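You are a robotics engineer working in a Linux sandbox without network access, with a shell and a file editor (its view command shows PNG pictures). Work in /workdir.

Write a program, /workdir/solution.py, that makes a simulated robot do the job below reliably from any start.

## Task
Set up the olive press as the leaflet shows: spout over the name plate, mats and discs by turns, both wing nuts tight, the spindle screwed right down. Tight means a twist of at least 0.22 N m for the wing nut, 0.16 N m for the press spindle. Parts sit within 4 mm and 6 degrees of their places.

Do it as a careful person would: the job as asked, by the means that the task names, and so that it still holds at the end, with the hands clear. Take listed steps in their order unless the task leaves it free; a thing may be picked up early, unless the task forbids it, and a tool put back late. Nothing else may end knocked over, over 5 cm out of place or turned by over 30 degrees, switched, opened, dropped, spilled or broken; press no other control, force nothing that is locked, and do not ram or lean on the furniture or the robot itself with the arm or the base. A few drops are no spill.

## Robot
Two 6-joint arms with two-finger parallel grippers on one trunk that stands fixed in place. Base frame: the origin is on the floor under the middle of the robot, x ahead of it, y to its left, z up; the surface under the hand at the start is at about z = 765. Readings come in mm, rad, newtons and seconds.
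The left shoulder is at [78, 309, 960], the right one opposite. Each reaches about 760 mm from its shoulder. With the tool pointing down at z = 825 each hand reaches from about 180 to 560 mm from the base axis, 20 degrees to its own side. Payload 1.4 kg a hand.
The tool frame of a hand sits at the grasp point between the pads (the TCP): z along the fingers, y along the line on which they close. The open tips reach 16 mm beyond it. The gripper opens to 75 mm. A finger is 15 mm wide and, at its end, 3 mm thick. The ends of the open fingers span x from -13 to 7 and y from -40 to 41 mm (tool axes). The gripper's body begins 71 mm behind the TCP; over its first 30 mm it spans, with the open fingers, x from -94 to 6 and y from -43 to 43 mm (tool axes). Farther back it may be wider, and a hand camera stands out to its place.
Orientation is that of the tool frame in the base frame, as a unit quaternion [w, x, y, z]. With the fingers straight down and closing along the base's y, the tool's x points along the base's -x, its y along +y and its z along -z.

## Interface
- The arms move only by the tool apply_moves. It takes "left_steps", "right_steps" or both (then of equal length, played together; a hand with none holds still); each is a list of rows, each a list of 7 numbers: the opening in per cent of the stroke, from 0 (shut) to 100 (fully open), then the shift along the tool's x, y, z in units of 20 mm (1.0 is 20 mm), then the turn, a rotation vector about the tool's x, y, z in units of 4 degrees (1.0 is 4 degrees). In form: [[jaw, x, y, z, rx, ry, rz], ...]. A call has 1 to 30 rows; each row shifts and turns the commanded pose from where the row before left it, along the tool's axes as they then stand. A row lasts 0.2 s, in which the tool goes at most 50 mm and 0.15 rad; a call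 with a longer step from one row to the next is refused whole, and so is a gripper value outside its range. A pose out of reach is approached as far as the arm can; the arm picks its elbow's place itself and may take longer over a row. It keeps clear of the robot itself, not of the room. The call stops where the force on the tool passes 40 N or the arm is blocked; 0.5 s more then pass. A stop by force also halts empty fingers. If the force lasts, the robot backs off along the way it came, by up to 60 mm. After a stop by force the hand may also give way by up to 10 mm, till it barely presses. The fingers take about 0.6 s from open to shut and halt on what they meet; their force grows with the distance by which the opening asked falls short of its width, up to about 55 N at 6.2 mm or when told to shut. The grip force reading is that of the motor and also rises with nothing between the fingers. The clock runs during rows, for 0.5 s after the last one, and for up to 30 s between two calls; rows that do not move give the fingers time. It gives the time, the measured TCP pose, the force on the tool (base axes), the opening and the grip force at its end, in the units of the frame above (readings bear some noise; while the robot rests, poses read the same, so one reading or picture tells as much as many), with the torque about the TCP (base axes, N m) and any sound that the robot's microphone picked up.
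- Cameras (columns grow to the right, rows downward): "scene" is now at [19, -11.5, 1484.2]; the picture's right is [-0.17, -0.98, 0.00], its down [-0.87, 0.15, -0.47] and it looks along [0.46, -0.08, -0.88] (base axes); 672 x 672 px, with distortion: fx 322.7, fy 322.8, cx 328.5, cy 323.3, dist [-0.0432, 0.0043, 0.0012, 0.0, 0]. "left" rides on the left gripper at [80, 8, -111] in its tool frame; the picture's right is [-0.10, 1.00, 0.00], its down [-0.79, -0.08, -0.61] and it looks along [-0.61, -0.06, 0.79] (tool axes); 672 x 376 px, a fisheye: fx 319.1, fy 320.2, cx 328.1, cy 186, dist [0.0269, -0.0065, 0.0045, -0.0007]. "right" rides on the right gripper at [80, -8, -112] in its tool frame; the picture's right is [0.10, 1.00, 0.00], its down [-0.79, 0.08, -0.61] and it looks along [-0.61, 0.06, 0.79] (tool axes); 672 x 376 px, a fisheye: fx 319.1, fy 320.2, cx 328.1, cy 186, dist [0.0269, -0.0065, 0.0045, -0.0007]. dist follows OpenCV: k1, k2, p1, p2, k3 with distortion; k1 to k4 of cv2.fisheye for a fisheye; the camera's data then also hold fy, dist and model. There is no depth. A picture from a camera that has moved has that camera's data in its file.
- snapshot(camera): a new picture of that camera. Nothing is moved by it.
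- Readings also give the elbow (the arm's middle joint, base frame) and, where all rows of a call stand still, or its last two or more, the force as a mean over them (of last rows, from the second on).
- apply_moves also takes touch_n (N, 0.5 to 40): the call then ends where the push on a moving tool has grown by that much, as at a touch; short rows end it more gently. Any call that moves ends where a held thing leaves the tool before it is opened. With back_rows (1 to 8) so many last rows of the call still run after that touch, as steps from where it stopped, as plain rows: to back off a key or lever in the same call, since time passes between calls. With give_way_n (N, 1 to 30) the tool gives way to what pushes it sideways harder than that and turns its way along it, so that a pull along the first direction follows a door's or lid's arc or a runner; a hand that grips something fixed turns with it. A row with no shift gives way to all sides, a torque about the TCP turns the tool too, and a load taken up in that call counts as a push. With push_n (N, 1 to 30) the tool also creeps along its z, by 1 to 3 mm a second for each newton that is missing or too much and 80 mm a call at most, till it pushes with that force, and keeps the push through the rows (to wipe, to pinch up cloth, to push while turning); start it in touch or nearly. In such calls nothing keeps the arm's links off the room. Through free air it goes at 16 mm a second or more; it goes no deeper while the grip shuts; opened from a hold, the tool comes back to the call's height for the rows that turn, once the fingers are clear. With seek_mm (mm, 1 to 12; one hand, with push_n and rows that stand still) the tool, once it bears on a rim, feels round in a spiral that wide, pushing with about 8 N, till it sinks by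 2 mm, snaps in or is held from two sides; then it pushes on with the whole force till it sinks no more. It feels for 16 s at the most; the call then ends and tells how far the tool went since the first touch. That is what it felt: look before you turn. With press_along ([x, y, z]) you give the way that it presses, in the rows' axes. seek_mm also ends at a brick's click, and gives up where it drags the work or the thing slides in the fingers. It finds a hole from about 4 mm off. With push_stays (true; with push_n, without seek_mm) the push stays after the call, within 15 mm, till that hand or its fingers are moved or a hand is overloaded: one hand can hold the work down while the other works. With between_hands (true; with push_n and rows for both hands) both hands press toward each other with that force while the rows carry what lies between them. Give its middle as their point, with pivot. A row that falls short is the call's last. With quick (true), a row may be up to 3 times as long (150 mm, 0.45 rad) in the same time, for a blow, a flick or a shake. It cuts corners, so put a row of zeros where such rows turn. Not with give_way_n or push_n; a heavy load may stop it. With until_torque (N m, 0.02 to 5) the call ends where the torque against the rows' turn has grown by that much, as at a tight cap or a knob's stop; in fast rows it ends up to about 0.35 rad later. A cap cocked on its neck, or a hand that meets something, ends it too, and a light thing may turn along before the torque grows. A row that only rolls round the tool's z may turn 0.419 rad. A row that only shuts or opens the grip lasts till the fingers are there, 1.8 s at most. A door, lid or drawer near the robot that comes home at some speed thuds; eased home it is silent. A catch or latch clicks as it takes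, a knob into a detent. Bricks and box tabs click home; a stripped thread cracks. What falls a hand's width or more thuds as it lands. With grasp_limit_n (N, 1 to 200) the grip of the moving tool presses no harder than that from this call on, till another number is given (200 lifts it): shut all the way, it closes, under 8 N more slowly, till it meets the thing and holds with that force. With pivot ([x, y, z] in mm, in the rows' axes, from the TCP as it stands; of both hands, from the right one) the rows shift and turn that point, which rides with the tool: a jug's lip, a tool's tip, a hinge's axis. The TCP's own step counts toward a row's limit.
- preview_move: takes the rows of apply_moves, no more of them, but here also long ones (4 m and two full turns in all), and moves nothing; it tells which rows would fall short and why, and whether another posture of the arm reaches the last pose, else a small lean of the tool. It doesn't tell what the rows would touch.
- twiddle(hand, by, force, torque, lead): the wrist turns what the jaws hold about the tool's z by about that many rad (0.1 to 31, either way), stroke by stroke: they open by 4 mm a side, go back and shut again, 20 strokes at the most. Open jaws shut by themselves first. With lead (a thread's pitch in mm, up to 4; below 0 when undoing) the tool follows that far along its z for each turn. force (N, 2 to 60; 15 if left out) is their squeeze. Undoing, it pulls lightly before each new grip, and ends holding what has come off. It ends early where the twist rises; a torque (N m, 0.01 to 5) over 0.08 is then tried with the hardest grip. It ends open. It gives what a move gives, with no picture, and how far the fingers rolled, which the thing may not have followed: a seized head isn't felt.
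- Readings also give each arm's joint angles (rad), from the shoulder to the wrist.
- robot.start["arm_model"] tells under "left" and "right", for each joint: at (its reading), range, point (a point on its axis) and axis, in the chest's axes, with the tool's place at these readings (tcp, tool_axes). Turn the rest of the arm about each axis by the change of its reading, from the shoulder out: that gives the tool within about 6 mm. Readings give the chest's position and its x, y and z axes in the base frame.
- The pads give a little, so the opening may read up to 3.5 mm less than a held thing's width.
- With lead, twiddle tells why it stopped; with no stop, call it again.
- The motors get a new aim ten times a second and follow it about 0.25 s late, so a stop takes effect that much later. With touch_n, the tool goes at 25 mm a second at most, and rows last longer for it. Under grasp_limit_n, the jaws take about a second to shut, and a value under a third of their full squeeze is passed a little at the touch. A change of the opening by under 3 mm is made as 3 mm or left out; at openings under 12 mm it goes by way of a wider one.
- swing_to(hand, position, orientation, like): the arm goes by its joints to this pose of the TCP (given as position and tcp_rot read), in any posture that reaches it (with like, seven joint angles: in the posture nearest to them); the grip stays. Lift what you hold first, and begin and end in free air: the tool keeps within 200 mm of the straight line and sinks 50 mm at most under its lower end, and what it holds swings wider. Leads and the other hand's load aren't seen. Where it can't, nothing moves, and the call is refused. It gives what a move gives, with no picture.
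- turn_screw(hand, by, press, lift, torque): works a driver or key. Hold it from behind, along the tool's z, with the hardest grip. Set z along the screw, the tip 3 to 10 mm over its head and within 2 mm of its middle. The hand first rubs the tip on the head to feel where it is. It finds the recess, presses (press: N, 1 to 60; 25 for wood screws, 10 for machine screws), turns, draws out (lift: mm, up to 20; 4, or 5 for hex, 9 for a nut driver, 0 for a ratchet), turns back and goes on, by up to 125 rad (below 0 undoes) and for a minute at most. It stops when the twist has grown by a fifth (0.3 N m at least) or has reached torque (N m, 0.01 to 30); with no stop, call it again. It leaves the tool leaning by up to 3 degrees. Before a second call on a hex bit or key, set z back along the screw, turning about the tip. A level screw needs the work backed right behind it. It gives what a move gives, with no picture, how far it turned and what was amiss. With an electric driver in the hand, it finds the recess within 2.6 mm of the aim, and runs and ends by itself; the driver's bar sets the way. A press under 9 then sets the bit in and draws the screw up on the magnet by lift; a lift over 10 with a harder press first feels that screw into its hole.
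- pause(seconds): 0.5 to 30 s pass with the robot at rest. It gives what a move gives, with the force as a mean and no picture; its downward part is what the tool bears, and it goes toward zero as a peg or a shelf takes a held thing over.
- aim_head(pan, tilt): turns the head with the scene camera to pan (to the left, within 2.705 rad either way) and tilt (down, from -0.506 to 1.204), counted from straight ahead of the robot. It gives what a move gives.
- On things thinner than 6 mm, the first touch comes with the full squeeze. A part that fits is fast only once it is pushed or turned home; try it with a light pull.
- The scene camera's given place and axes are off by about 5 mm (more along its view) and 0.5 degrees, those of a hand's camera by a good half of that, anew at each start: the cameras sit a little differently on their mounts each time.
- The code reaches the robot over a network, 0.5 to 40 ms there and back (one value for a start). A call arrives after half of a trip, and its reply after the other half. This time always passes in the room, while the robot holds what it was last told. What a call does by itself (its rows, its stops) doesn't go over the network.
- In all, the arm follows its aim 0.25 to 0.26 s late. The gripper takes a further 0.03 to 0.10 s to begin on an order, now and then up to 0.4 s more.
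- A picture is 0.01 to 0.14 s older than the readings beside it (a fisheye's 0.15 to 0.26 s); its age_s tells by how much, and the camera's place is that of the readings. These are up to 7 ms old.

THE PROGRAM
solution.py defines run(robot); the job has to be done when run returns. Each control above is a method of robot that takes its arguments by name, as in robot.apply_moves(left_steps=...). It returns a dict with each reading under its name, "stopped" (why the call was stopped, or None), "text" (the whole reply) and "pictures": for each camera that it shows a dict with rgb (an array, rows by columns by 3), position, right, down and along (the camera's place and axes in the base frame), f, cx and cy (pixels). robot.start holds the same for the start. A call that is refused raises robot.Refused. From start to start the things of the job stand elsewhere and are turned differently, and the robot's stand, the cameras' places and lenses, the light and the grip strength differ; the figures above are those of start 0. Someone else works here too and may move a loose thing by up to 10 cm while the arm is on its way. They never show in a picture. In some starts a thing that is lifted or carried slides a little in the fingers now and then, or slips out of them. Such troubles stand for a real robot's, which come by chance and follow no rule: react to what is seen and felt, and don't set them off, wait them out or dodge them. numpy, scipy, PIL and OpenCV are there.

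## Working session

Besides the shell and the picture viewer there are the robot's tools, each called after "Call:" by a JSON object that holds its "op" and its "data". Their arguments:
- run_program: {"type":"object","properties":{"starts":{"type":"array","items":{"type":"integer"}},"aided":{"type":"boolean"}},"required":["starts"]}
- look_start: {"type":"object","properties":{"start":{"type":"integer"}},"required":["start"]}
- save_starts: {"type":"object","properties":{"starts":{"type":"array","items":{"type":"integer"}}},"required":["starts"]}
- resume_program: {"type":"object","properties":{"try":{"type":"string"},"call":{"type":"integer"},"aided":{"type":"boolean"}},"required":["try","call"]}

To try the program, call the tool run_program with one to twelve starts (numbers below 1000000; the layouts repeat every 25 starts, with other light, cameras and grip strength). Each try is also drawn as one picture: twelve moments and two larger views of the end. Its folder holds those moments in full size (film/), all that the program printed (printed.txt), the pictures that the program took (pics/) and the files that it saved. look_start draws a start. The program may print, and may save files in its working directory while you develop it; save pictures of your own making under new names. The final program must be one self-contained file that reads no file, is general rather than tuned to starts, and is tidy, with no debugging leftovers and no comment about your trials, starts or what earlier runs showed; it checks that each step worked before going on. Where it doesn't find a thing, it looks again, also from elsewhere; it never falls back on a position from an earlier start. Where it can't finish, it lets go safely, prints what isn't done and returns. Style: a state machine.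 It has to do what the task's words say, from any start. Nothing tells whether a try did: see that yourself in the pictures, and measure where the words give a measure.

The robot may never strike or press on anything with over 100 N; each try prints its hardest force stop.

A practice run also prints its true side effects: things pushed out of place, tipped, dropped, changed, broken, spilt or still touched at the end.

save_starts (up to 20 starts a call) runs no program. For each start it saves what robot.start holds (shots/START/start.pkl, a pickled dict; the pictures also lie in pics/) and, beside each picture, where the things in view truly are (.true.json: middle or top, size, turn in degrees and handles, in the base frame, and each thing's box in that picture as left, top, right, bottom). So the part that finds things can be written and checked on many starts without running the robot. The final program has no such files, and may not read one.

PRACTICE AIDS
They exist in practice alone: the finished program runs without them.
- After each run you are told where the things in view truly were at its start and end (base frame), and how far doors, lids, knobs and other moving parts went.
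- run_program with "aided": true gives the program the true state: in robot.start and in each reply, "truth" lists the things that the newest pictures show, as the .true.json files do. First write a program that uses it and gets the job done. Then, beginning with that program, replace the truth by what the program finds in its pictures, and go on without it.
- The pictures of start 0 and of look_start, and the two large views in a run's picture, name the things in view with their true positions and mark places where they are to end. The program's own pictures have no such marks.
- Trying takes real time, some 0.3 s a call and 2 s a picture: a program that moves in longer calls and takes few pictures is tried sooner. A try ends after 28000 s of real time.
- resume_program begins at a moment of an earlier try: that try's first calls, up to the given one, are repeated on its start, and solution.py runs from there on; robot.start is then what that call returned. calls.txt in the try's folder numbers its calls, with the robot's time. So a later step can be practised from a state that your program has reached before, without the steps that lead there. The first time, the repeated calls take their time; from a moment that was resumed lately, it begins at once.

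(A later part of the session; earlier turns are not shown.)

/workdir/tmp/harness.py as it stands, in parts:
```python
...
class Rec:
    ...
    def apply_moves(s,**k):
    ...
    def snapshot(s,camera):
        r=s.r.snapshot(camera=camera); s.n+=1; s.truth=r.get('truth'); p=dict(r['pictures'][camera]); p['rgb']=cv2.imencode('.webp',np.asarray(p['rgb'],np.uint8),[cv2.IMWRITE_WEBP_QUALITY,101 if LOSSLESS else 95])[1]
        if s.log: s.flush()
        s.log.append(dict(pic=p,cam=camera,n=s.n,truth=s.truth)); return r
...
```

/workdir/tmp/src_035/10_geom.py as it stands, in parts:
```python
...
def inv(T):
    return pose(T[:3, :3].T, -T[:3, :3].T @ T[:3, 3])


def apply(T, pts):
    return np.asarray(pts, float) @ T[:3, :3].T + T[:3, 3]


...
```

```bash
cd /workdir && cat runs/037_start135/solution.py; head -3 runs/037_start135/calls.txt | cut -c1-200; grep -n tighten runs/035_start135/trace.txt | cut -c1-120 | sed -n '1,40p'
```

```text
import collections
import contextlib
import copy
import functools
import itertools

import cv2
import numpy as np
from scipy.linalg import block_diag
from scipy.spatial import ConvexHull, Delaunay
from scipy.spatial.transform import Rotation

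UP = np.array([0.0, 0.0, 1.0])
DOWN_POSE = np.diag([-1.0, 1.0, -1.0])
PAD = (1.0, 0.0, 7.0)


class Setback(Exception):
    """A step did not work; the state machine looks again and goes on from what it sees."""


class Interrupted(Setback):
    """A move ended early."""


def unit(v):
    v = np.asarray(v, float)
    return v / (np.linalg.norm(v, axis=-1, keepdims=True) + 1e-12)


def rot(vec):
    return cv2.Rodrigues(np.array(vec, float))[0]


def rotvec(R):
    return Rotation.from_matrix(R).as_rotvec()


def rot_z(a):
    return rot([0.0, 0.0, a])


def pose(R=None, p=(0.0, 0.0, 0.0)):
    T = np.eye(4)
    if R is not None:
        T[:3, :3] = R
    T[:3, 3] = p
    return T


def inv(T):
    return pose(T[:3, :3].T, -T[:3, :3].T @ T[:3, 3])


def apply(T, pts):
    return np.asarray(pts, float) @ T[:3, :3].T + T[:3, 3]


def moved(T, shift):
    return pose(p=shift) @ T


def raised(T, dz):
    return moved(T, dz * UP)


def turned(angle, p=(0.0, 0.0, 0.0)):
    return pose(rot_z(angle), p)


def yaw_of(T):
    return np.arctan2(T[1, 0] - T[0, 1], T[0, 0] + T[1, 1])


def tilt_of(T):
    return np.degrees(np.arccos(np.clip(T[2, 2], -1, 1)))


def level(T):
    return turned(yaw_of(T), T[:3, 3])


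def headings(first, last, step, rest=np.eye(4)):
    return np.array([turned(np.radians(a)) @ rest for a in np.arange(first, last, step)])


def grasp(centre, heading, pitch, lean=0.0, pad=PAD):
    """The tool's pose with this point of its pads at the centre and its fingers pitched toward the heading."""
    R = rot_z(np.radians(heading)) @ rot([np.radians(lean), 0, 0]) @ rot([0, -np.radians(pitch), 0]) @ DOWN_POSE
    return pose(R, np.array(centre, float) - R @ pad)


def nudged(T, x):
    """The pose shifted by x[:3] and turned about its own origin by x[3:], in the room's axes."""
    return pose(rot(x[3:]) @ T[:3, :3], T[:3, 3] + x[:3])


def difference(A, B):
    """The x for which nudged(B, x) is A."""
    return np.r_[A[:3, 3] - B[:3, 3], rotvec(A[:3, :3] @ B[:3, :3].T)]


def spread(shift, rise, tilt, turn):
    """The covariance of a pose, from mm sideways and upward and degrees of tilt and turn."""
    return np.diag(np.r_[shift, shift, rise, np.radians([tilt, tilt, turn])] ** 2)


FIXED = spread(1e-4, 1e-4, 1e-5, 1e-5)


def wrap(a, period=2 * np.pi):
    return (a + period / 2) % period - period / 2


# ------------------------------------------------------------------ kinematics

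UPPER, FORE, FORE_RISE, WRIST_LINK = 264.0, 252.24, np.arctan2(60.0, 245.0), 74.0
WRIST_IN_TOOL = np.array([-44.0, 0.0, -166.3])
LIMITS = np.array([[-2.58, 2.58], [-1.535, 2.059], [0.035, 3.054], [-1.535, 1.535], [-1.535, 1.535], [-2.059, 2.059]])


def shoulder(hand):
    return np.array([60.0, 300.0 if hand == "left" else -300.0, 960.0])


def joints_for(hand, T):
    """Joint angles (yaw, shoulder, elbow, pitch, sway, roll) and the spare reach in mm, for one pose or many."""
    wx, wy, wz = np.moveaxis(T[..., :3, :3] @ WRIST_IN_TOOL + T[..., :3, 3] - shoulder(hand), -1, 0)
    yaw = np.arctan2(wy, wx)
    c, s = np.cos(yaw)[..., None], np.sin(yaw)[..., None]
    ahead, aside = c * T[..., 0, :3] + s * T[..., 1, :3], c * T[..., 1, :3] - s * T[..., 0, :3]
    lean = np.arctan2(ahead[..., 2], -T[..., 2, 2])
    sway, roll = np.arcsin(np.clip(aside[..., 2], -1, 1)), np.arctan2(-aside[..., 0], aside[..., 1])
    r, h = np.hypot(wx, wy) - 20.0 - WRIST_LINK * np.sin(lean), wz + WRIST_LINK * np.cos(lean)
    d, rise = np.hypot(r, h), np.arctan2(h, r)
    a = np.arccos(np.clip((UPPER ** 2 + d * d - FORE ** 2) / (2 * UPPER * d), -1, 1))
    b = np.arccos(np.clip((FORE ** 2 + d * d - UPPER ** 2) / (2 * FORE * d), -1, 1))
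    lift, elbow = np.pi / 2 - rise - a, FORE_RISE + a + b
    return np.stack([yaw, lift, elbow, np.pi - lean - lift - elbow, sway, roll], -1), UPPER + FORE - d


def ease_of(q, spare):
    """How far postures are from the arm's limits, in mm of reach or degrees; below zero too near them."""
    margin = np.degrees(np.minimum(q - LIMITS[:, 0], LIMITS[:, 1] - q).min(-1)) - 3.0
    return np.minimum(np.minimum(spare - 4.0, margin), np.degrees(q[..., 1] + 0.75))


def arm_frames(hand, q):
    """The tool's pose for these joint angles, and each joint's point and axis."""
    R = rot_z(q[0])
    side = R[:, 1]
    p0 = shoulder(hand)
    p1 = p0 + 20.0 * R[:, 0]
    p2 = p1 + R @ [UPPER * np.sin(q[1]), 0.0, UPPER * np.cos(q[1])]
    rise = FORE_RISE - q[1] - q[2] + np.pi / 2
    p3 = p2 + R @ [FORE * np.cos(rise), 0.0, FORE * np.sin(rise)]
    R = R @ rot([0.0, q[1] + q[2] + q[3] - np.pi, 0.0])
    wrist = p3 - WRIST_LINK * R[:, 2]
    sway_axis = R[:, 0]
    R = R @ rot([q[4], 0.0, 0.0])
    roll_axis = R[:, 2]
    R = R @ rot_z(q[5]) @ DOWN_POSE
    points = np.array([p0, p1, p2, p3, wrist, wrist])
    axes = np.array([UP, side, side, side, sway_axis, roll_axis])
    return pose(R, wrist - R @ WRIST_IN_TOOL), points, axes


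def jacobian(hand, q, at):
    _, points, axes = arm_frames(hand, q)
    return np.vstack([np.cross(axes, at - points).T, axes.T])


# ------------------------------------------------------------------ shapes

# Colour steps from a part's own side of an edge outward, in (light, red-green, yellow-blue); the shorter, the less sure.
ANY, GREEN, RED, YELLOW, LIGHT, DARK = (0, 0, 0), (0, 1, 0), (0, -1, 0), (0, 0, -1), (-1, 0, 0), (1, 0, 0)
GOLDEN = (0, 0, -0.5)


class Shape:
    """A rigid thing: the edges that show in a picture and the solids that fill space."""

    def __init__(self, spacing=3.0, faintness=1.0):
        self.spacing, self.faintness = spacing, faintness
        self.edges = np.zeros((0, 17))
        self.balls = []
        self.solids = []
        self.sockets = {}

    def _add(self, pts, tangent, out, hint=ANY, fillet=0.0, span=45.0, rim=1.0, crease=1.0):
        rows = np.zeros((len(pts), 17))
        rows[:, 0:3], rows[:, 3:6], rows[:, 6:9], rows[:, 9:12] = pts, tangent, unit(out), hint
        rows[:, 12], rows[:, 13], rows[:, 14], rows[:, 15] = fillet, np.radians(span), rim, crease
        rows[:, 16] = self.edges[-1, 16] + 1 if len(self.edges) else 0
        self.edges = np.vstack([self.edges, rows])

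    def _along(self, a, b):
        a, b = np.asarray(a, float), np.asarray(b, float)
        n = max(2, round(np.linalg.norm(b - a) / self.spacing))
        s = (np.arange(n) + 0.5) / n
        return s, a + s[:, None] * (b - a), (b - a) / n

    def line(self, a, b, out, **kind):
        _, pts, tangent = self._along(a, b)
        self._add(pts, tangent, out, **kind)

    def rod(self, a, b, ra, rb=None, **kind):
        s, pts, tangent = self._along(a, b)
        radius = ra + s * ((ra if rb is None else rb) - ra)
        self._add(pts, tangent, tangent, fillet=radius, span=180.0, crease=0.0, **kind)

    def circle(self, r, z, out, at=(0.0, 0.0), **kind):
        n = max(20, round(2 * np.pi * r / self.spacing))
        a = 2 * np.pi * np.arange(n) / n
        radial = np.c_[np.cos(a), np.sin(a), 0 * a]
        self._add([*at, z] + r * radial, np.cross(UP, radial) * 2 * np.pi * r / n, out[0] * radial + out[1] * UP, **kind)

    def box_edges(self, lo, hi, fillet=0.0, **kind):
        middle, half = np.add(lo, hi) / 2, np.subtract(hi, lo) / 2 - fillet
        for axis in range(3):
            for signs in ((1, 1), (1, -1), (-1, 1), (-1, -1)):
                out, run = np.insert(np.array(signs, float), axis, 0.0), np.eye(3)[axis]
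                self.line(middle + (out - run) * half, middle + (out + run) * half, out, fillet=fillet, **kind)

    def ball(self, centre, r, hint=ANY):
        self.balls.append((np.asarray(centre, float), r, hint))

    def box(self, lo, hi):
        self.solids.append((pose(p=np.add(lo, hi) / 2), np.subtract(hi, lo) / 2, None))

    def tube(self, r, z0, z1, at=(0.0, 0.0), bore=0.0):
        self.solids.append((pose(p=(*at, (z0 + z1) / 2)), np.array([r, r, (z1 - z0) / 2]), bore))

    def beads(self):
        """Rows of centre and radius of small balls that line the thing's edges."""
        thin = self.edges[self.edges[:, 12] < 9]
        return np.vstack([thin[:, [0, 1, 2, 12]], *[np.r_[centre, r] for centre, r, _ in self.balls]])

    def sphere(self):
        """The middle and radius of a ball that holds the thing."""
        middle = (self.edges[:, :3].min(0) + self.edges[:, :3].max(0)) / 2
        return middle, np.linalg.norm(self.beads[:, :3] - middle, axis=1).max() + 7

    def core(self):
        """Points strewn through the solids."""
        pts = np.random.default_rng(0).uniform(self.beads[:, :3].min(0) - 6, self.beads[:, :3].max(0) + 6, (4000, 3))
        return pts[self.distance(pts) < -1][:80]

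    def distance(self, pts):
        """How far points lie outside the solids; below zero inside."""
        best = np.full(pts.shape[:-1], np.inf)
        for T, half, bore in self.solids:
            p = (pts - T[:3, 3]) @ T[:3, :3]
            if bore is None:
                d = np.abs(p) - half
            else:
                r = np.hypot(p[..., 0], p[..., 1])
                d = np.stack([np.maximum(r - half[0], bore - r if bore else -np.inf), np.abs(p[..., 2]) - half[2]], -1)
            best = np.minimum(best, np.linalg.norm(np.maximum(d, 0), axis=-1) + np.minimum(d.max(-1), 0))
        return best

    def hides(self, eye, pts, grow):
        """Which points the solids, grown by that much, hide from the eye."""
        hidden = np.zeros(len(pts), bool)
        for T, half, bore in self.solids:
            o, d = (eye - T[:3, 3]) @ T[:3, :3], (pts - eye) @ T[:3, :3] + 1e-9
            a, b = (-half - grow - o) / d, (half + grow - o) / d
            near, far = np.minimum(a, b).max(1).clip(0), np.maximum(a, b).min(1).clip(None, 1)
            if bore is not None:
                speed = d[:, 0] ** 2 + d[:, 1] ** 2
                closest = -(d[:, :2] @ o[:2]) / speed
                miss = o[:2] @ o[:2] - closest ** 2 * speed
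                chord = np.sqrt(np.maximum((half[0] + grow) ** 2 - miss, 0) / speed)
                near, far = np.maximum(near, closest - chord), np.minimum(far, closest + chord)
                if bore:
                    chord = np.sqrt(np.maximum((bore - grow) ** 2 - miss, 0) / speed)
                    far = np.where((near > closest - chord) & (far < closest + chord), near, far)
            hidden |= near < far
        return hidden

    def seen_from(self, eye):
        """Rows of point, tangent, outward direction, colour hint, weight and curve number."""
        e = self.edges
        t = unit(e[:, 3:6])
        to_eye = eye - e[:, :3]
        to_eye -= np.sum(to_eye * t, 1)[:, None] * t
        lift = np.clip(e[:, 12] / (np.linalg.norm(to_eye, axis=1) + 1e-9), 0, 1)[:, None]
        to_eye = unit(to_eye)
        found = []

        def keep(chosen, normal, weight):
            rows = np.c_[e[:, :3] + e[:, 12:13] * normal, e[:, 3:6], normal, e[:, 9:12], weight, e[:, 16]]
            found.append(rows[chosen & (weight > 0)])

        for sign in (1, -1):
            normal = sign * np.cross(t, to_eye) * np.sqrt(1 - lift ** 2) + to_eye * lift
            keep((np.sum(normal * e[:, 6:9], 1) > np.cos(e[:, 13])) & (lift[:, 0] < 0.9), normal, e[:, 14])
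        keep((np.sum(to_eye * e[:, 6:9], 1) > np.sin(e[:, 13])) | (e[:, 13] == 0), e[:, 6:9], e[:, 15])
        for k, (centre, r, hint) in enumerate(self.balls):
            sight = unit(eye - centre)
            u = unit(np.cross(sight, [0.3, 0.5, 0.8]))
            a = np.linspace(0, 2 * np.pi, 20, endpoint=False)[:, None]
            normal = np.cos(a) * u + np.sin(a) * np.cross(sight, u)
            found.append(np.c_[centre + r * normal, np.cross(sight, normal) * r * 0.31, normal,
                               np.tile([*hint, 1.5, e[-1, 16] + 1 + k], (20, 1))])
        return np.vstack(found)


class Body:
    """A shape at a pose, in the room or on the tool of the arm that holds it."""

    def __init__(self, name, shape, T):
        self.name, self.shape, self.local, self.holder = name, shape, np.array(T, float), None

    @property
    def T(self):
        return self.holder.T @ self.local if self.holder else self.local

    @T.setter
    def T(self, T):
        self.local = inv(self.holder.T) @ T if self.holder else T

    @property
    def p(self):
        return self.T[:3, 3]

    @property
    def core(self):
        return apply(self.T, self.shape.core)

    @property
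    def axes(self):
        """Takes a shift and a turn of the local pose into the room's axes."""
        return np.kron(np.eye(2), self.holder.T[:3, :3]) if self.holder else np.eye(6)

    def shift(self, x):
        self.local = nudged(self.local, x)

    def copy(self, T=None):
        return Body(self.name, self.shape, self.T if T is None else T)


# ------------------------------------------------------------------ the press and its parts
# Sizes are in mm. Each origin lies in the middle of the part's foot, with z up as it is fitted.

TABLE = 765.0
FELT, PEDESTAL = 8.0, 20.0
BASE_TOP, POST_Y, POST_SHOULDER, POST_TOP = 32.5, 75.0, 132.0, 162.0
PAN_PLATFORM, PIN_LENGTH = 14.0, 72.0
HANDLE_Z = 51.0
PAINTED, UNSEEN = dict(span=0.0, rim=0.0), dict(rim=0.0, crease=0.0)


def tray_shape(pedestals=(), rails=(), **sockets):
    s = Shape(6.0)
    for out, reach, length in (((1, 0, 0), 120, 144), ((-1, 0, 0), 120, 144), ((0, 1, 0), 150, 114), ((0, -1, 0), 150, 114)):
        out = np.array(out, float)
        run = np.cross(UP, out) * length
        for r, z, normal, weight in ((reach - 0.4, 11.6, UP + out, 1.0), (reach - 5.2, 11.6, UP - out, 1.0),
                                     (reach - 0.4, 1.4, out - UP, 0.4), (reach - 5.3, 8.3, -out - UP, 0.4)):
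            s.line(out * r + run + UP * z, out * r - run + UP * z, normal, hint=GREEN, crease=0.0, fillet=0.5, rim=weight)
        ends = [out * (reach - 5.5) - run * 1.03, out * (reach - 0.2) + run * 1.03 + 11.8 * UP]
        s.box(np.min(ends, 0), np.max(ends, 0))
    s.box((-119, -149, 0), (119, 149, FELT))
    s.spacing = 4.0
    for at in pedestals:
        s.circle(18, PEDESTAL, (1, 1), at, **UNSEEN)
        s.tube(17.8, 0, PEDESTAL - 0.2, at)
        s.tube(4.5, 0, PEDESTAL + 4, at)
    for name, (at, r, top, bore) in sockets.items():
        s.sockets[name] = (*at, FELT)
        s.circle(r, top, (1, 1), at)
        s.circle(r, FELT, (1, -1), at, hint=YELLOW)
        s.circle(bore, top, (-1, 0), at, hint=LIGHT, **PAINTED)
        s.rod((*at, FELT + 1), (*at, top - 1), r)
        s.tube(r - 0.1, 0, top - 0.1, at, bore + 0.1)
    for x, y in rails:
        s.box_edges((x - 6, y - 20, FELT), (x + 6, y + 20, 16), **UNSEEN)
        s.box((x - 5.8, y - 19.8, 0), (x + 5.8, y + 19.8, 15.8))
    return s


< truncated lines 386-1975 >
...ed + [self.part] * bool(self.strokes):
            body.T = self.base.T @ inv(before.T) @ body.T
            world.add(body, spread(2, 0.5, 1, 2))
        self.seek()
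        for view in views:
            self.search.add(view)
        return self.choose

    def choose(self):
        """Decides what comes next."""
        if len(self.fitted) == len(STEPS):
            return self.finish
        if self.astray:
            return self.survey
        if self.search:
            return self.locate
        if self.strokes:
            return self.reach
        if self.part and self.part.holder:
            return self.carry
        if self.picks >= MOST_TRIES:
            return self.finish
        if not self.loose(self.step.name):
            self.seek()
            return self.locate
        (_, legs), self.part = min(((self.plan(b), b) for b in self.loose(self.step.name)), key=lambda choice: choice[0][0])
        if not legs:
            self.lose(self.part)
            raise Setback("no grip takes it to its seat")
        self.hold = legs[0][0][1]
        return self.pick

    def locate(self):
        """Looks for the missing parts in the pictures so far, and takes one more from elsewhere."""
        for name in PARTS:
            self.search.find(name, self.missing(name), max(1, (self.troubles - 1) * (name == self.step.name)))
        if not any(map(self.missing, PARTS)) or len(self.search.eyes) > 11:
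            self.search.find(self.step.name, int(not self.loose(self.step.name)), 0.05)
            self.search = None
            self.astray = not self.loose(self.step.name)
            if self.astray:
                raise Setback("it is nowhere to be seen")
            return self.choose
        for arm, T in self.search.overlooks(self.view):
            if not arm.held and Room(self.world.bodies).hand_gap(T, STROKE) > 25:
                self.go(arm, T)
                arm.set_jaws(STROKE)
                self.search.add(self.look(arm))
                return self.locate
        self.astray = True
        raise Setback("no place is left to look from")

    def pick(self):
        """Checks that the part still lies there, takes it and lifts it clear."""
        body, hold, arm, part = self.part, self.hold, self.hold.arm, PARTS[self.part.name]
        body.T = body.T @ hold.turn
        planned = body.T @ hold.grip.T
        arm.set_jaws(hold.opening)
        self.go(arm, hold.back(planned))
        self.world.loosen(body, spread(2, 0.4, 1, 3))
        if not self.look(arm).confirms(body):
            self.lose(body)
            raise Setback("it is not where it was")
        x = difference(body.T @ hold.grip.T, planned)
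        if np.linalg.norm(x[:3]) > 5 or np.degrees(np.linalg.norm(x[3:])) > 9:
            raise Setback("it lies otherwise than it seemed")
        rise = lift_height(Room(self.world.others(body)), body)
        close_on(hold, body.T @ hold.grip.T, part.squeeze)
        grip = pose_in_fingers(arm, body, hold.grip)
        self.world.attach(body, arm, grip, slippage(grip, 0.5))
        arm.weight, self.regrip, self.picks = part.weight, False, self.picks + 1
        arm.relax()
        arm.line(raised(arm.aim, rise), 4.0, shake=0.3)
        self.watch(arm, 1.5)
        return self.carry

    def carry(self):
        """Brings the held part over its seat, or over a free spot where it can be gripped anew."""
        arm = self.part.holder
        legs = not self.regrip and self.plan(self.part)[1] or plan_move(self.world, self.part)[1]
        if not legs:
            raise Setback("it cannot be put anywhere as it is held")
        self.berth, self.hold = legs[0][1]
        self.go(arm, raised(self.target, self.berth.rises[1]) @ inv(arm.grip))
        return self.fit if np.linalg.norm(self.berth.body.p - self.seat[:3, 3]) < 15 else self.set_down

    def set_down(self):
        """Puts the held part down on a free spot."""
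        arm, drop = self.part.holder, self.berth.rises[0]
        self.watch(arm, 1.0)
        arm.line(raised(self.target, drop - 1) @ inv(arm.grip), 3.0, shake=0.6)
        self.world.detach(arm, spread(2, 1.5, 4, 5))
        self.part.T = raised(self.part.T, -drop)
        let_go(self.hold)
        if not self.look(arm).confirms(self.part):
            self.lose(self.part)
        return self.choose

    def fit(self):
        """Lines the part up with both cameras, lowers it onto its seat and lets it go."""
        body, arm, step = self.part, self.part.holder, self.step
        ends = [self.target @ turn @ inv(arm.grip) for turn in headings(-FIRST_TURN * (body.name in THREADS), 1, 30)]
        for attempt, (lean, twist) in enumerate(((0, 0), (0, 0), (5, 0), (5, 1), (1, -1), (5, 0))):
            if attempt % 2 == 0:
                self.call_helper(arm.other, ends + [self.hold.back(T) for T in ends])
            self.unsettle(lean)
            self.watch(arm, 1.0)
            self.look(arm.other)
            seated = raised(self.seat, step.drop) @ turned(np.radians(twist)) @ self.hold.turn @ inv(arm.grip)
            mouth = self.mouth - step.drop * UP + rot_z(2.4 * attempt) @ [0.5 * np.sqrt(max(attempt - 1, 0)), 0, 0]
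            arm.line(moved(seated, mouth + 8 * UP))
            arm.settle(moved(seated, mouth + 3.5 * UP), 0.5)
            if lower_into(arm, seated, mouth) and (body.name not in THREADS or start_thread(arm, THREADS[body.name].lead)):
                self.world.detach(arm, spread(1.5, 2, 2, 2))
                body.T = raised(body.T, -step.drop)
                let_go(self.hold)
                return self.inspect
            arm.relax()
            arm.line(raised(arm.aim, mouth[2] + 9 - arm.miss(seated)[2]), 4.0)
            arm.line(moved(seated, mouth + 9 * UP), shake=0.6)
        raise Setback("it does not go onto the " + step.onto)

    def inspect(self):
        """Measures how the part sits."""
        body, arm = self.part, self.hold.arm
        self.unsettle(0.7)
        if body.name == "pin":
            body.T = self.seat
            self.world.add(body, spread(0.8, 1.5, 1, 1))
        views = [self.look(a, PARTS[body.name].twist) for a in (arm.other, arm)]
        if not any(view.confirms(body) for view in views):
            self.lose(body)
            raise Setback("it is not on its seat")
        if body.name in THREADS:
            self.strokes, self.snug = 1, False
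            return self.choose
        off = inv(self.seat) @ body.T
        shift = np.linalg.norm(off[:3, 3] * [1, 1, 0.8])
        turn = max(abs(np.degrees(yaw_of(off))) * (body.name == "pan"), tilt_of(off) * (0.3 if body.name == "pin" else 0.7))
        if shift > 3.2 or turn > 4:
            raise Setback("it sits %.1f mm and %.1f degrees off" % (shift, turn))
        self.accept(body)
        return self.choose

    def reach(self):
        """Chooses the next stroke for the nut or the spindle, and checks from there how it stands on its thread."""
        body, thread, world = self.part, THREADS[self.part.name], self.world
        body.T = turned(yaw_of(body.T), [*self.seat[:2, 3], body.p[2]])
        berth = Berth(world.arms, Room(world.others(body)), body.copy(turned(0, self.seat[:3, 3] - thread.length * UP)),
                      thread.grips, ROUND, (max(self.unscrewed - 3, 0), max(self.unscrewed, 0) + 2))
        busy = self.hold.arm
        self.hold, self.release, self.sweep = plan_stroke(
            berth, yaw_of(body.T), lambda arm, grip: 40 * (arm is not busy) + 250 * self.snug * (1 - grip.firmness))
        arm = self.hold.arm
        body.T = planned = body.T @ self.hold.turn
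        arm.set_jaws(self.hold.opening)
        self.go(arm, self.hold.back(planned @ self.hold.grip.T))
        world.loosen(body, spread(0.4, 0.6, 0.3, 5))
        if not any(self.look(arm, degrees).confirms(body) for degrees in (24, 88)[self.snug:]):
            world.loosen(body, spread(1, 2, 1, 5))
            self.call_helper(arm.other)
            if not self.look(arm.other, 88).confirms(body):
                self.strokes = 0
                self.lose(body)
                raise Setback("it does not show on its thread")
        self.strokes += 1
        if self.strokes > 70:
            raise Setback("it does not come tight")
        behind = np.degrees(wrap(yaw_of(body.T) - yaw_of(planned)))
        self.sweep += behind
        return self.screw if abs(behind) < 10 else self.reach

    def screw(self):
        """Gives the nut or the spindle one stroke, and tightens it once it has come down."""
        body, thread, arm = self.part, THREADS[self.part.name], self.hold.arm
        body.T = turned(yaw_of(body.T), [*self.seat[:2, 3], body.p[2]])
        self.park(arm.other)
        close_on(self.hold, body.T @ self.hold.grip.T, 22)
        arm.relax()
        before, firm, tight = arm.T, self.hold.grip.firmness > 0, False
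        if not (self.snug and firm):
            self.snug = not run_down(arm, body.p, self.sweep, thread.lead)
        rest = self.sweep + np.degrees(yaw_of(arm.T @ inv(before)))
        if self.snug and firm:
            tight, self.snug = tighten(arm, body.p, rest, thread.torque), rest < 60
        gone = yaw_of(arm.T @ inv(before))
        body.T = raised(body.T @ turned(gone), thread.lead * gone / (2 * np.pi))
        let_go(self.release if rest < self.sweep / 2 else self.hold)
        if tight and self.unscrewed > 3:
            raise Setback("it is tight %.0f mm before it is down" % self.unscrewed)
        if tight:
            self.accept(body)
        if not self.snug:
            self.troubles = 0
        return self.choose

    def recover(self):
        """Opens the fingers unless they hold a part, and notes where things keep going wrong."""
        if self.errand and self.troubles > 1:
            self.errand[0].mishaps.append(self.errand[1])
        for arm in self.world.arms:
            if arm.held and arm.opening < self.hold.grip.width - 8:
                self.lose(arm.held)
            if not arm.held and arm.jaw == 0:
                arm.set_jaws(min(max(arm.opening + 10, self.hold.opening), STROKE))
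        self.regrip |= self.troubles % 2 == 0
        if self.troubles % 3 == 0 and self.part in self.loose(self.step.name) and not (self.part.holder or self.strokes):
            self.lose(self.part)
        return self.choose

    def finish(self):
        """Puts down what is held, takes the hands clear and tells what is left undone."""
        self.regrip = True
        with contextlib.suppress(Setback, self.robot.Refused):
            if self.part and self.part.holder:
                self.carry()
                self.set_down()
        for arm in self.world.arms:
            with contextlib.suppress(Setback, self.robot.Refused):
                arm.set_jaws(max(arm.jaw, min(arm.opening + 10, STROKE)))
                if arm.held:
                    self.lose(arm.held)
                self.park(arm)
        undone = [step.name for step in STEPS[len(self.fitted):]]
        print("Not done: %s." % ", ".join(undone) if undone else "The press is set up.")


def run(robot):
    Job(robot).run()
def run(robot):
    h='left'
    r=robot.start; print(r[h+'_position'],r[h+'_wrist_force'],r[h+'_ft_torque'],r[h+'_joint angles'])
    def R(r): w,x,y,z=r[h+'_tcp_rot']; return Rotation.from_quat([x,y,z,w])
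    R0=R(r); ax=R0.inv().apply([0,0,-1.])
    def go(rows,tag):
        r=robot.apply_moves(**{h+'_steps':rows},pivot=[1,0,7]); print(tag,r[h+'_wrist_force'],r[h+'_ft_torque'],r[h+'_opening'],'turn %.2f'%np.degrees((R(r)*R0.inv()).as_rotvec()[2]))
    Z=[0]*7
    for n in (1,1,4): go([Z]*n,'still%d'%n)
    for k in range(5):
        go([[0,0,0,0,*(ax*1.5/4).tolist()]],'STEP')
        for n in (1,1,4): go([Z]*n,'still%d'%n)
    for k in range(6): go([[0,0,0,0,*(-ax*1.5/4).tolist()]]+[Z]*4,'BACK')
1 0.8 s swing_to
2 4.0 s apply_moves
3 5.0 s aim_head
611:703 l set_jaws<tighten<screw rows1 {'grasp_limit_n': 200} pos[507.3, 12.6, 935.9] open 18.4 grip 56 F[0.9, -0.8, -1.
612:704 l wind<tighten rows3  pos[507.7, 13.7, 936.3] open 18.4 grip 56 F[3.1, -4.2, 2.1] tz 0.19
613:705 l wind<tighten rows2  pos[507.6, 13.9, 936.0] open 18.4 grip 56 F[1.9, -2.7, 2.1] tz 0.24
614:706 l wind<tighten rows2  pos[507.7, 13.9, 936.2] open 18.4 grip 56 F[1.1, -3.8, 1.1] tz 0.46
615:707 l wind<tighten rows1  pos[507.9, 13.8, 935.8] open 18.4 grip 55 F[-2.1, -0.2, -0.5] tz 0.31
616:708 l wind<tighten rows1  pos[508.1, 13.8, 935.6] open 18.4 grip 56 F[-1.1, -0.3, 1.0] tz 0.38
617:709 l wind<tighten rows1  pos[508.1, 13.9, 936.0] open 18.7 grip 56 F[0.6, -3.2, 1.3] tz 0.41
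618:710 l wind<tighten rows1  pos[508.0, 14.1, 936.0] open 18.7 grip 56 F[1.4, -3.2, 1.5] tz 0.45
619:711 l wind<tighten rows1  pos[508.2, 14.3, 936.1] open 18.7 grip 56 F[3.9, -6.8, 0.9] tz 0.89
883:1004 r set_jaws<tighten<screw rows1 {'grasp_limit_n': 200} pos[508.3, -142.4, 931.6] open 18.4 grip 56 F[-0.4, -0.1,
884:1005 r wind<tighten rows3  pos[508.0, -141.1, 931.7] open 18.4 grip 56 F[4.0, 0.3, 2.3] tz 0.14
885:1006 r wind<tighten rows2  pos[508.0, -140.9, 931.1] open 18.4 grip 56 F[1.6, -2.3, 1.9] tz 0.37
886:1007 r wind<tighten rows1  pos[508.0, -141.3, 930.7] open 18.4 grip 56 F[-3.6, -0.7, 0.0] tz 0.24
887:1008 r wind<tighten rows2  pos[508.0, -140.7, 930.6] open 18.4 grip 56 F[1.3, -0.9, 2.5] tz 0.37
888:1009 r wind<tighten rows1  pos[507.8, -140.6, 930.3] open 18.4 grip 57 F[3.2, -1.3, 1.3] tz 0.44
889:1010 r wind<tighten rows1  pos[507.9, -140.5, 930.1] open 18.7 grip 56 F[0.3, -0.7, 1.6] tz 0.41
890:1011 r wind<tighten rows1  pos[508.0, -140.3, 930.1] open 18.7 grip 56 F[0.1, -1.8, 1.0] tz 0.50
1127:1273 r set_jaws<tighten<screw rows1 {'grasp_limit_n': 200} pos[510.7, -69.9, 946.4] open 23.1 grip 54 F[1.3, 0.0, 0
1128:1274 r wind<tighten rows3  pos[510.1, -69.1, 945.9] open 23.1 grip 54 F[1.7, 0.3, 2.0] tz 0.23
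1129:1275 r wind<tighten rows2  pos[509.7, -69.0, 945.5] open 23.1 grip 54 F[2.7, 0.3, 1.2] tz 0.23
1130:1276 r wind<tighten rows2  pos[509.3, -68.9, 944.8] open 23.1 grip 54 F[2.7, -0.4, 2.1] tz 0.28
1131:1277 r wind<tighten rows1  pos[508.9, -69.1, 944.2] open 23.1 grip 54 F[-0.1, -1.7, 1.9] tz 0.26
1132:1278 r wind<tighten rows1  pos[508.8, -69.1, 944.5] open 23.1 grip 53 F[7.3, 0.0, 1.5] tz 0.37
1133:1279 r wind<tighten rows1  pos[508.6, -69.2, 943.8] open 23.1 grip 54 F[2.0, 1.0, 0.3] tz 0.26
1134:1280 r wind<tighten rows1  pos[508.5, -68.7, 943.6] open 23.1 grip 54 F[2.9, -0.4, 0.7] tz 0.38
1135:1281 r wind<tighten rows1  pos[508.5, -68.6, 942.8] open 23.1 grip 54 F[1.2, -0.7, 0.4] tz 0.32
1136:1282 r wind<tighten rows1  pos[508.4, -68.1, 943.0] open 23.1 grip 54 F[7.9, 0.7, 1.8] tz 0.38
1137:1283 r wind<tighten rows1  pos[508.7, -67.9, 942.3] open 22.8 grip 52 F[3.2, -1.8, 3.1] tz 0.24
1138:1284 r wind<tighten rows2  pos[508.7, -67.8, 942.2] open 22.8 grip 52 F[2.1, 0.4, 1.5] tz 0.18
1139:1285 r wind<tighten rows2  pos[508.8, -67.3, 941.7] open 22.8 grip 52 F[2.7, 1.2, 0.1] tz 0.15
1140:1286 r wind<tighten rows2  pos[509.2, -66.7, 941.3] open 22.8 grip 52 F[2.9, 0.3, 0.3] tz 0.48
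```

```bash
cd /workdir && cat > solution.py <<'EOF'
import numpy as np
from scipy.spatial.transform import Rotation
def run(robot):
    h='left'
    r=robot.start
    def R(r): w,x,y,z=r[h+'_tcp_rot']; return Rotation.from_quat([x,y,z,w])
    R0=R(r); ax=R0.inv().apply([0,0,-1.])
    def truth():
        t=[t for t in robot.snapshot(camera='scene').get('truth') or [] if t['name']=='wing nut' and t['centre'][2]>900]
        return [(x['yaw'],np.round(x['centre'],2).tolist(),x['tilt']) for x in t]
    def go(rows):
        return robot.apply_moves(**{h+'_steps':rows},pivot=[1,0,7])
    Z=[0]*7
    print([t for t in robot.snapshot(camera='scene').get('truth') or [] if t['name']=='wing nut'][:1])
    for k in range(16):
        a=go([[0,0,0,0,*(ax*1.5/4).tolist()]]*2); b=go([Z]); c=go([Z]*3)
        print('turn %.1f'%np.degrees((R(c)*R0.inv()).as_rotvec()[2]),[x[h+'_ft_torque'][2] for x in(a,b,c)],c[h+'_wrist_force'],c[h+'_opening'],truth(),[l for x in (a,b,c) for l in x['text'].split('\n') if 'sound' in l or 'heard' in l])
        if c[h+'_ft_torque'][2]>0.8: break
EOF
```

```text
(no output)
```

Call:
{"op": "resume_program", "data": {"try": "035_start135", "call": 703, "aided": true}}

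```text
start 135: the program ran to its end; ended at 1590 s after 45 calls; force stops 0; side effects: press nut is still touched; picture: runs/038_start135/film.png
truly, at the start (base frame, mm): olive press base middle [511.0, -60.0, 846.0], turned -90.0 degrees; oil pan middle [336.0, 235.0, 783.0], turned -24.0 degrees; centre pin middle [327.0, 129.0, 809.0], turned -94.0 degrees; steel disc middle [517.0, 122.0, 787.0], turned -94.0 degrees; filled olive mat middle [417.0, 128.0, 791.0], turned -94.0 degrees; steel disc middle [434.0, 227.0, 787.0], turned -94.0 degrees; filled olive mat middle [529.0, 221.0, 791.0], turned -94.0 degrees; filled olive mat middle [426.0, -238.0, 791.0], turned -91.0 degrees; cross beam middle [340.0, -330.0, 791.0], turned -81.0 degrees; pressing block middle [529.0, -357.0, 786.0], turned -91.0 degrees; wing nut middle [415.0, -316.0, 784.0], turned -21.0 degrees; wing nut middle [419.0, -397.0, 784.0], turned -126.0 degrees; press spindle middle [531.0, -250.0, 803.0], turned -81.0 degrees; press part tray middle [430.0, -308.0, 780.0], turned -91.0 degrees; press part tray middle [427.0, 193.0, 778.0], turned -94.0 degrees; wire napkin holder middle [630.0, 545.0, 811.0], turned 166.0 degrees
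truly, at the end (base frame, mm): olive press base middle [511.0, -60.0, 846.0], turned -90.0 degrees; oil pan middle [497.0, -60.0, 807.0], turned -90.0 degrees; centre pin middle [512.0, -59.0, 837.0], turned -124.0 degrees; steel disc middle [511.0, -60.0, 826.0], turned -114.0 degrees; filled olive mat middle [512.0, -60.0, 835.0], turned -86.0 degrees; steel disc middle [512.0, -58.0, 844.0], turned 155.0 degrees; filled olive mat middle [512.0, -60.0, 853.0], turned 166.0 degrees; filled olive mat middle [512.0, -59.0, 817.0], turned -152.0 degrees; cross beam middle [510.0, -59.0, 907.0], turned 90.0 degrees; pressing block middle [511.0, -59.0, 873.0], turned -2.0 degrees; wing nut middle [511.0, 15.0, 928.0], turned 10.0 degrees; wing nut middle [419.0, -397.0, 784.0], turned -126.0 degrees; press spindle middle [531.0, -250.0, 803.0], turned -81.0 degrees; olive press leaflet middle [726.0, -42.0, 898.0], turned -93.0 degrees; press part tray middle [427.0, 193.0, 778.0], turned -94.0 degrees; press part tray middle [430.0, -308.0, 780.0], turned -91.0 degrees
[{'name': 'wing nut', 'centre': [511.0, 15.0, 928.0], 'size': [41.0, 21.0, 22.0], 'yaw': 36.0, 'tilt': 0, 'foot_top_z': [917.0, 939.0]}]
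turn -2.3 [0.13, 0.18, 0.11] [2.0, -2.6, 0.8] 18.4 [(34.0, [511.0, 15.0, 928.0], 0)] []
turn -4.9 [0.21, 0.19, 0.22] [2.9, -2.6, 0.4] 18.4 [(31.0, [511.0, 15.0, 928.0], 0)] []
turn -7.9 [0.17, 0.24, 0.21] [0.6, -1.8, 0.9] 18.4 [(29.0, [511.0, 15.0, 928.0], 0)] []
turn -10.4 [0.69, 0.29, 0.34] [1.1, -2.4, 0.7] 18.4 [(27.0, [511.0, 15.0, 928.0], 0)] []
turn -13.0 [0.35, 0.3, 0.28] [1.7, -2.1, 1.6] 18.7 [(25.0, [511.0, 15.0, 928.0], 0)] []
turn -15.9 [0.48, 0.44, 0.37] [0.7, -3.5, 1.1] 18.7 [(22.0, [511.0, 15.0, 928.0], 0)] []
turn -18.7 [0.56, 0.45, 0.39] [1.9, -3.2, 1.7] 18.7 [(20.0, [511.0, 15.0, 928.0], 0)] []
turn -21.6 [0.65, 0.55, 0.5] [1.0, -3.1, 2.0] 18.7 [(17.0, [511.0, 15.0, 928.0], 0)] []
turn -24.1 [0.76, 0.69, 0.64] [1.4, -4.1, 0.1] 18.7 [(14.0, [511.0, 15.0, 928.0], 0)] []
turn -26.8 [0.82, 1.05, 0.71] [1.6, -4.1, 0.8] 18.7 [(12.0, [511.0, 15.0, 928.0], 0)] []
turn -29.6 [0.9, 0.87, 0.81] [1.6, -4.1, 1.0] 19.0 [(10.0, [511.0, 15.0, 928.0], 0)] []
```

```bash
cd /workdir && sed -i "s/h='left'/h='right'/; s/wing nut/press spindle/g; s/\[2\]>0.8/[2]>0.7/; s/range(16)/range(20)/" solution.py && sed -i "/^    print(\[t for/d" solution.py && tail -5 solution.py | cut -c1-100
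```

```text
    Z=[0]*7
    for k in range(20):
        a=go([[0,0,0,0,*(ax*1.5/4).tolist()]]*2); b=go([Z]); c=go([Z]*3)
        print('turn %.1f'%np.degrees((R(c)*R0.inv()).as_rotvec()[2]),[x[h+'_ft_torque'][2] for x in(
        if c[h+'_ft_torque'][2]>0.7: break
```

Call:
{"op": "resume_program", "data": {"try": "035_start135", "call": 1273, "aided": true}}

```text
start 135: the program ran to its end; ended at 2949 s after 60 calls; force stops 0; side effects: press screw is still touched; picture: runs/039_start135/film.png
truly, at the start (base frame, mm): olive press base middle [511.0, -60.0, 846.0], turned -90.0 degrees; oil pan middle [336.0, 235.0, 783.0], turned -24.0 degrees; centre pin middle [327.0, 129.0, 809.0], turned -94.0 degrees; steel disc middle [517.0, 122.0, 787.0], turned -94.0 degrees; filled olive mat middle [417.0, 128.0, 791.0], turned -94.0 degrees; steel disc middle [434.0, 227.0, 787.0], turned -94.0 degrees; filled olive mat middle [529.0, 221.0, 791.0], turned -94.0 degrees; filled olive mat middle [426.0, -238.0, 791.0], turned -91.0 degrees; cross beam middle [340.0, -330.0, 791.0], turned -81.0 degrees; pressing block middle [529.0, -357.0, 786.0], turned -91.0 degrees; wing nut middle [415.0, -316.0, 784.0], turned -21.0 degrees; wing nut middle [419.0, -397.0, 784.0], turned -126.0 degrees; press spindle middle [531.0, -250.0, 803.0], turned -81.0 degrees; press part tray middle [430.0, -308.0, 780.0], turned -91.0 degrees; press part tray middle [427.0, 193.0, 778.0], turned -94.0 degrees; wire napkin holder middle [630.0, 545.0, 811.0], turned 166.0 degrees
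truly, at the end (base frame, mm): olive press base middle [511.0, -60.0, 846.0], turned -90.0 degrees; oil pan middle [497.0, -60.0, 807.0], turned -90.0 degrees; steel disc middle [511.0, -60.0, 826.0], turned -114.0 degrees; filled olive mat middle [511.0, -60.0, 835.0], turned -86.0 degrees; steel disc middle [512.0, -58.0, 844.0], turned 154.0 degrees; filled olive mat middle [512.0, -60.0, 853.0], turned 166.0 degrees; filled olive mat middle [512.0, -59.0, 817.0], turned -152.0 degrees; cross beam middle [510.0, -59.0, 907.0], turned 90.0 degrees; pressing block middle [511.0, -59.0, 873.0], turned -2.0 degrees; wing nut middle [511.0, 15.0, 928.0], turned 23.0 degrees; wing nut middle [511.0, -135.0, 928.0], turned -123.0 degrees; press spindle middle [510.0, -59.0, 918.0], turned -110.0 degrees; olive press leaflet middle [726.0, -42.0, 898.0], turned -93.0 degrees; press part tray middle [430.0, -308.0, 780.0], turned -91.0 degrees; press part tray middle [427.0, 193.0, 778.0], turned -94.0 degrees; wire napkin holder middle [630.0, 545.0, 811.0], turned 166.0 degrees
turn -2.0 [0.2, 0.15, 0.13] [1.6, 0.1, 0.5] 23.1 [(-98.0, [510.0, -59.0, 918.0], 0)] []
turn -5.1 [0.36, 0.23, 0.19] [2.8, -1.5, 0.6] 23.1 [(-101.0, [510.0, -59.0, 918.0], 0)] []
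turn -8.1 [0.26, 0.23, 0.16] [2.9, 0.8, 0.3] 23.1 [(-104.0, [510.0, -59.0, 918.0], 0)] []
turn -10.2 [0.36, 0.29, 0.26] [1.6, -0.8, 0.6] 23.1 [(-106.0, [510.0, -59.0, 918.0], 0)] []
turn -13.8 [0.36, 0.3, 0.24] [2.0, -0.6, 0.3] 23.1 [(-110.0, [510.0, -59.0, 918.0], 0)] []
turn -15.7 [0.23, 0.2, 0.21] [1.1, -0.5, 0.3] 23.1 [(-110.0, [510.0, -59.0, 918.0], 0)] []
turn -19.2 [0.36, 0.29, 0.23] [1.2, -0.6, -0.6] 22.8 [(-110.0, [510.0, -59.0, 918.0], 0)] []
turn -22.8 [0.23, 0.2, 0.19] [1.6, 0.8, 0.6] 22.8 [(-110.0, [510.0, -59.0, 918.0], 0)] []
turn -25.0 [0.36, 0.36, 0.3] [2.4, -0.1, 0.1] 22.8 [(-110.0, [510.0, -59.0, 918.0], 0)] []
turn -27.7 [0.59, 0.47, 0.44] [3.1, -0.7, -0.5] 22.8 [(-110.0, [510.0, -59.0, 918.0], 0)] []
turn -30.2 [0.75, 0.59, 0.59] [2.3, -0.6, 1.3] 22.8 [(-110.0, [510.0, -59.0, 918.0], 0)] []
turn -33.6 [0.54, 0.44, 0.42] [3.1, 0.5, 0.1] 22.8 [(-110.0, [510.0, -59.0, 918.0], 0)] []
turn -36.5 [0.36, 0.39, 0.34] [3.2, -0.3, -0.1] 22.8 [(-110.0, [510.0, -59.0, 918.0], 0)] []
turn -38.5 [0.71, 0.69, 0.65] [2.5, -0.9, -0.2] 23.1 [(-110.0, [510.0, -59.0, 918.0], 0)] []
turn -40.6 [1.01, 1.04, 1.0] [5.7, -0.2, 0.4] 23.5 [(-110.0, [510.0, -59.0, 918.0], 0)] []
```

```bash
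cd /workdir && ls runs/039_start135/film runs/039_start135/pics | head -50 | tr '\n' ' '; grep -n "def spindle_shape" -A22 src/25_parts.py; grep -n "SCREW spindle" runs/035_start135/log.txt | tail -2; tail -22 runs/035_start135/log.txt | cut -c1-130
```

```text
runs/039_start135/film: 00_1561s.png 01_1823s.png 02_2022s.png 03_2361s.png 04_2619s.png 05_2910s.png 06_2916s.png 07_2924s.png 08_2930s.png 09_2938s.png 10_2944s.png 11_2949s.png  runs/039_start135/pics: 1352_scene.json 1352_scene.png 1356_scene.json 1356_scene.png 1360_scene.json 1360_scene.png 1364_scene.json 1364_scene.png 1368_scene.json 1368_scene.png 1372_scene.json 1372_scene.png 1376_scene.json 1376_scene.png 1380_scene.json 1380_scene.png 1384_scene.json 1384_scene.png 1388_scene.json 1388_scene.png 1392_scene.json 1392_scene.png 1396_scene.json 1396_scene.png 1400_scene.json 1400_scene.png 1404_scene.json 1404_scene.png 1408_scene.json 1408_scene.png 173:def spindle_shape():
174-    s = Shape(2.0)
175-    for side in (1, -1):
176-        s.rod((side * 13, 0, HANDLE_Z), (side * 32, 0, HANDLE_Z), 5.5)
177-        s.ball((side * 38.6, 0, HANDLE_Z), 7.1, RED)
178-        s.solids.append((pose(rot([0, np.pi / 2, 0]), (side * 38.6, 0, HANDLE_Z)), np.array([6.4, 6.4, 3.0]), 0.0))
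179-    s.solids.append((pose(rot([0, np.pi / 2, 0]), (0, 0, HANDLE_Z)), np.array([5.3, 5.3, 43.0]), 0.0))
180-    s.rod((0, 0, 42), (0, 0, 58), 12.2)
181-    s.circle(12.2, 58, (0.92, 0.38), span=22.5)
182-    s.circle(9.2, 61, (0.38, 0.92), span=22.5)
183-    s.circle(12.2, 41.2, (1, -1))
184-    s.rod((0, 0, 5), (0, 0, 40), 7.6, rim=0.5)
185-    s.circle(5.0, -0.2, (1, -1))
186-    s.tube(11.8, 41.5, 57.8)
187-    s.tube(8.8, 57, 60.7)
188-    s.tube(7.0, 4, 44)
189-    s.tube(4.8, 0.2, 5)
190-    return s
191-
192-
193-TRAYS = (tray_shape([(65, -5), (65, 95), (-35, 5), (-35, 100)], pin=((70, -95), 14.8, 25.6, 7.15)),
194-         tray_shape([(-70, -5)], [(-45, -100), (45, -100)], spindle=((-60, 100), 16.4, 29.8, 9.0)))
195-MARKS = dict(pan=spout_shape())
484:1259 5073s SCREW spindle right w12 o28 p31 h61
488:1269 5118s SCREW spindle right w24 o40 p50 h84
  [159]r spindle 0.71/116 d0.6/0.6 [509.2 -63.  887.4] y130 t0.5  LOW leaflet 0.17/44
1259 5073s SCREW spindle right w12 o28 p31 h61
  closed 10.5 miss [ 1.  -1.4  1.7]
  STOP 1263 stopped in row 11 (right hand): the torque grew by the amount asked; the commanded pose is now the measured one
  [160]r spindle 0.67/96 d0.5/0.6 [509.  -63.1 887. ] y83 t0.3  LOW leaflet 0.08/66
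1269 5118s SCREW spindle right w24 o40 p50 h84
  closed 23.5 miss [-0.7 -0.4 -1.2]
  wind r 4 tz 0.23 open 23.1
  wind r 2 tz 0.23 open 23.1
  wind r 2 tz 0.28 open 23.1
  wind r 2 tz 0.26 open 23.1
  wind r 2 tz 0.37 open 23.1
  wind r 2 tz 0.26 open 23.1
  wind r 2 tz 0.38 open 23.1
  wind r 2 tz 0.32 open 23.1
  wind r 2 tz 0.38 open 23.1
  wind r 2 tz 0.24 open 22.8
  wind r 2 tz 0.18 open 22.8
  wind r 3 tz 0.15 open 22.8
  wind r 3 tz 0.48 open 22.8
1288 5193s FINISH  
The press is set up.
```

View /workdir/runs/039_start135/film.png

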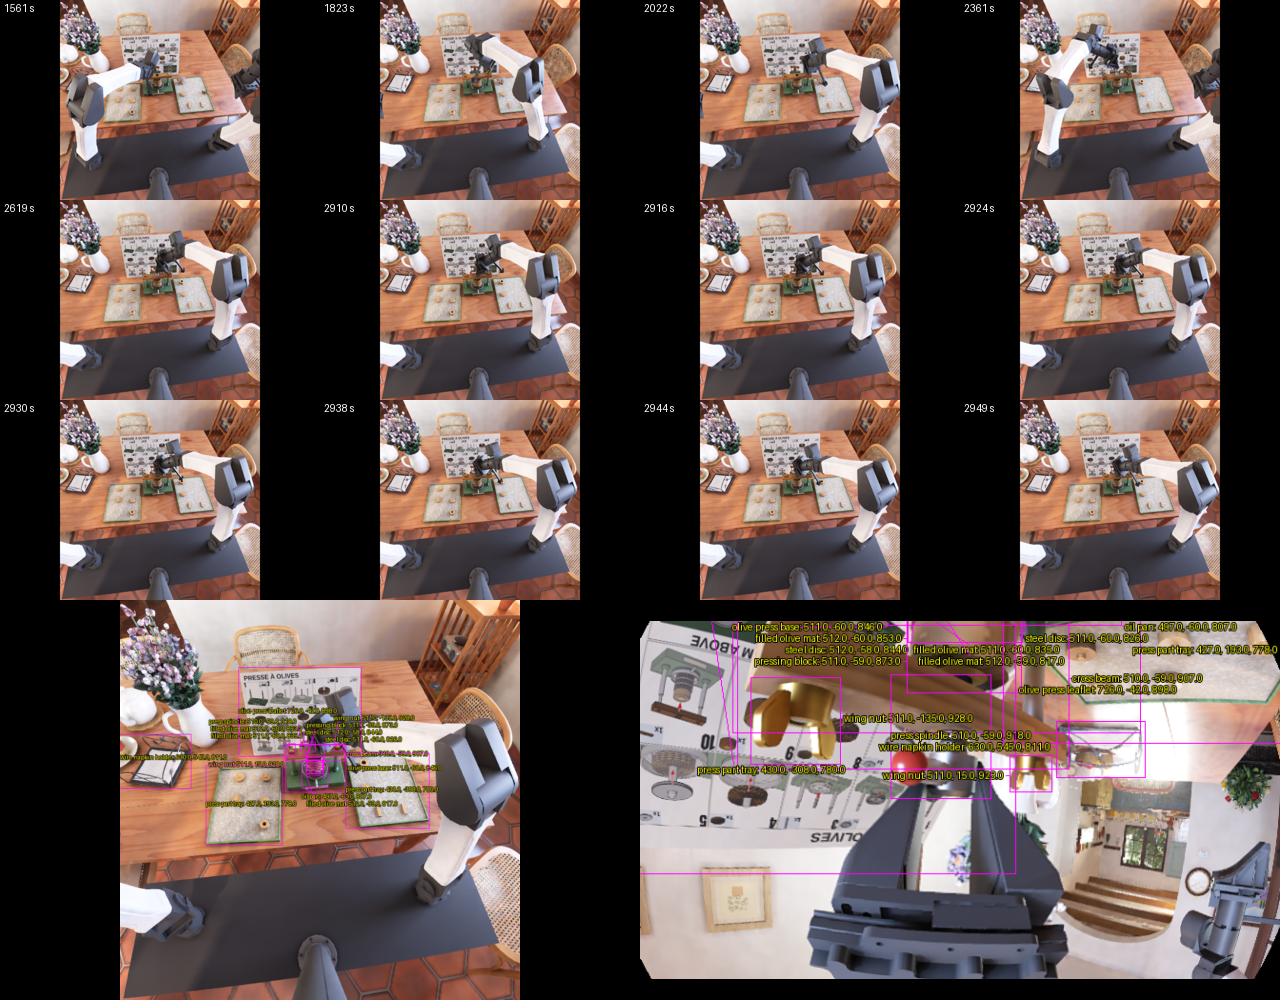

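```bash
cd /workdir && cat tools/st.py | head -20; cp solution.py tmp/t039.py
```

```text
# state(RUN, call[, name]) -> Job, offline
exec(open('/workdir/tools/dev.py').read())
import io,zlib
class FakeRobot:
    class Refused(Exception): pass
def state(run,call,name=None):
    d=sorted(glob.glob('/workdir/runs/*%s*/'%run))[-1]; S=pickle.load(open(d+'states.pkl','rb')); k=min((k for k in S if not name or k[1]==name),key=lambda k:abs(k[0]-call))
    class U(pickle.Unpickler):
        def persistent_load(s,i): return FakeRobot if i[0]=='r' else None if i[0]=='n' else {'g':globals(),'s':SHAPES,'t':TRAYS}[i[0]][i[1]]
    job=Job.__new__(Job); job.__dict__.update(U(io.BytesIO(zlib.decompress(S[k]))).load()); a,b=job.world.arms; a.other,b.other=b,a
    for x in(a,b): x.__dict__.setdefault('mishaps',[])
    job.__dict__.setdefault('regrip',False)
    if 'berth' not in job.__dict__ and job.__dict__.get('target') is not None and job.hold: job.berth=type('B',(),dict(body=Body('x',None,job.__dict__['target']@inv(job.hold.turn))))
    job.key=k; return job
def desc(b,h):
    if h is None: return 'held  '
    T=b.body.T@h.turn@h.grip.T; z=T[:3,2]; return '%s w%d p%d h%d'%(h.arm.hand[0],h.grip.width,np.degrees(np.arccos(-z[2])),np.degrees(np.arctan2(z[1],z[0])))
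```

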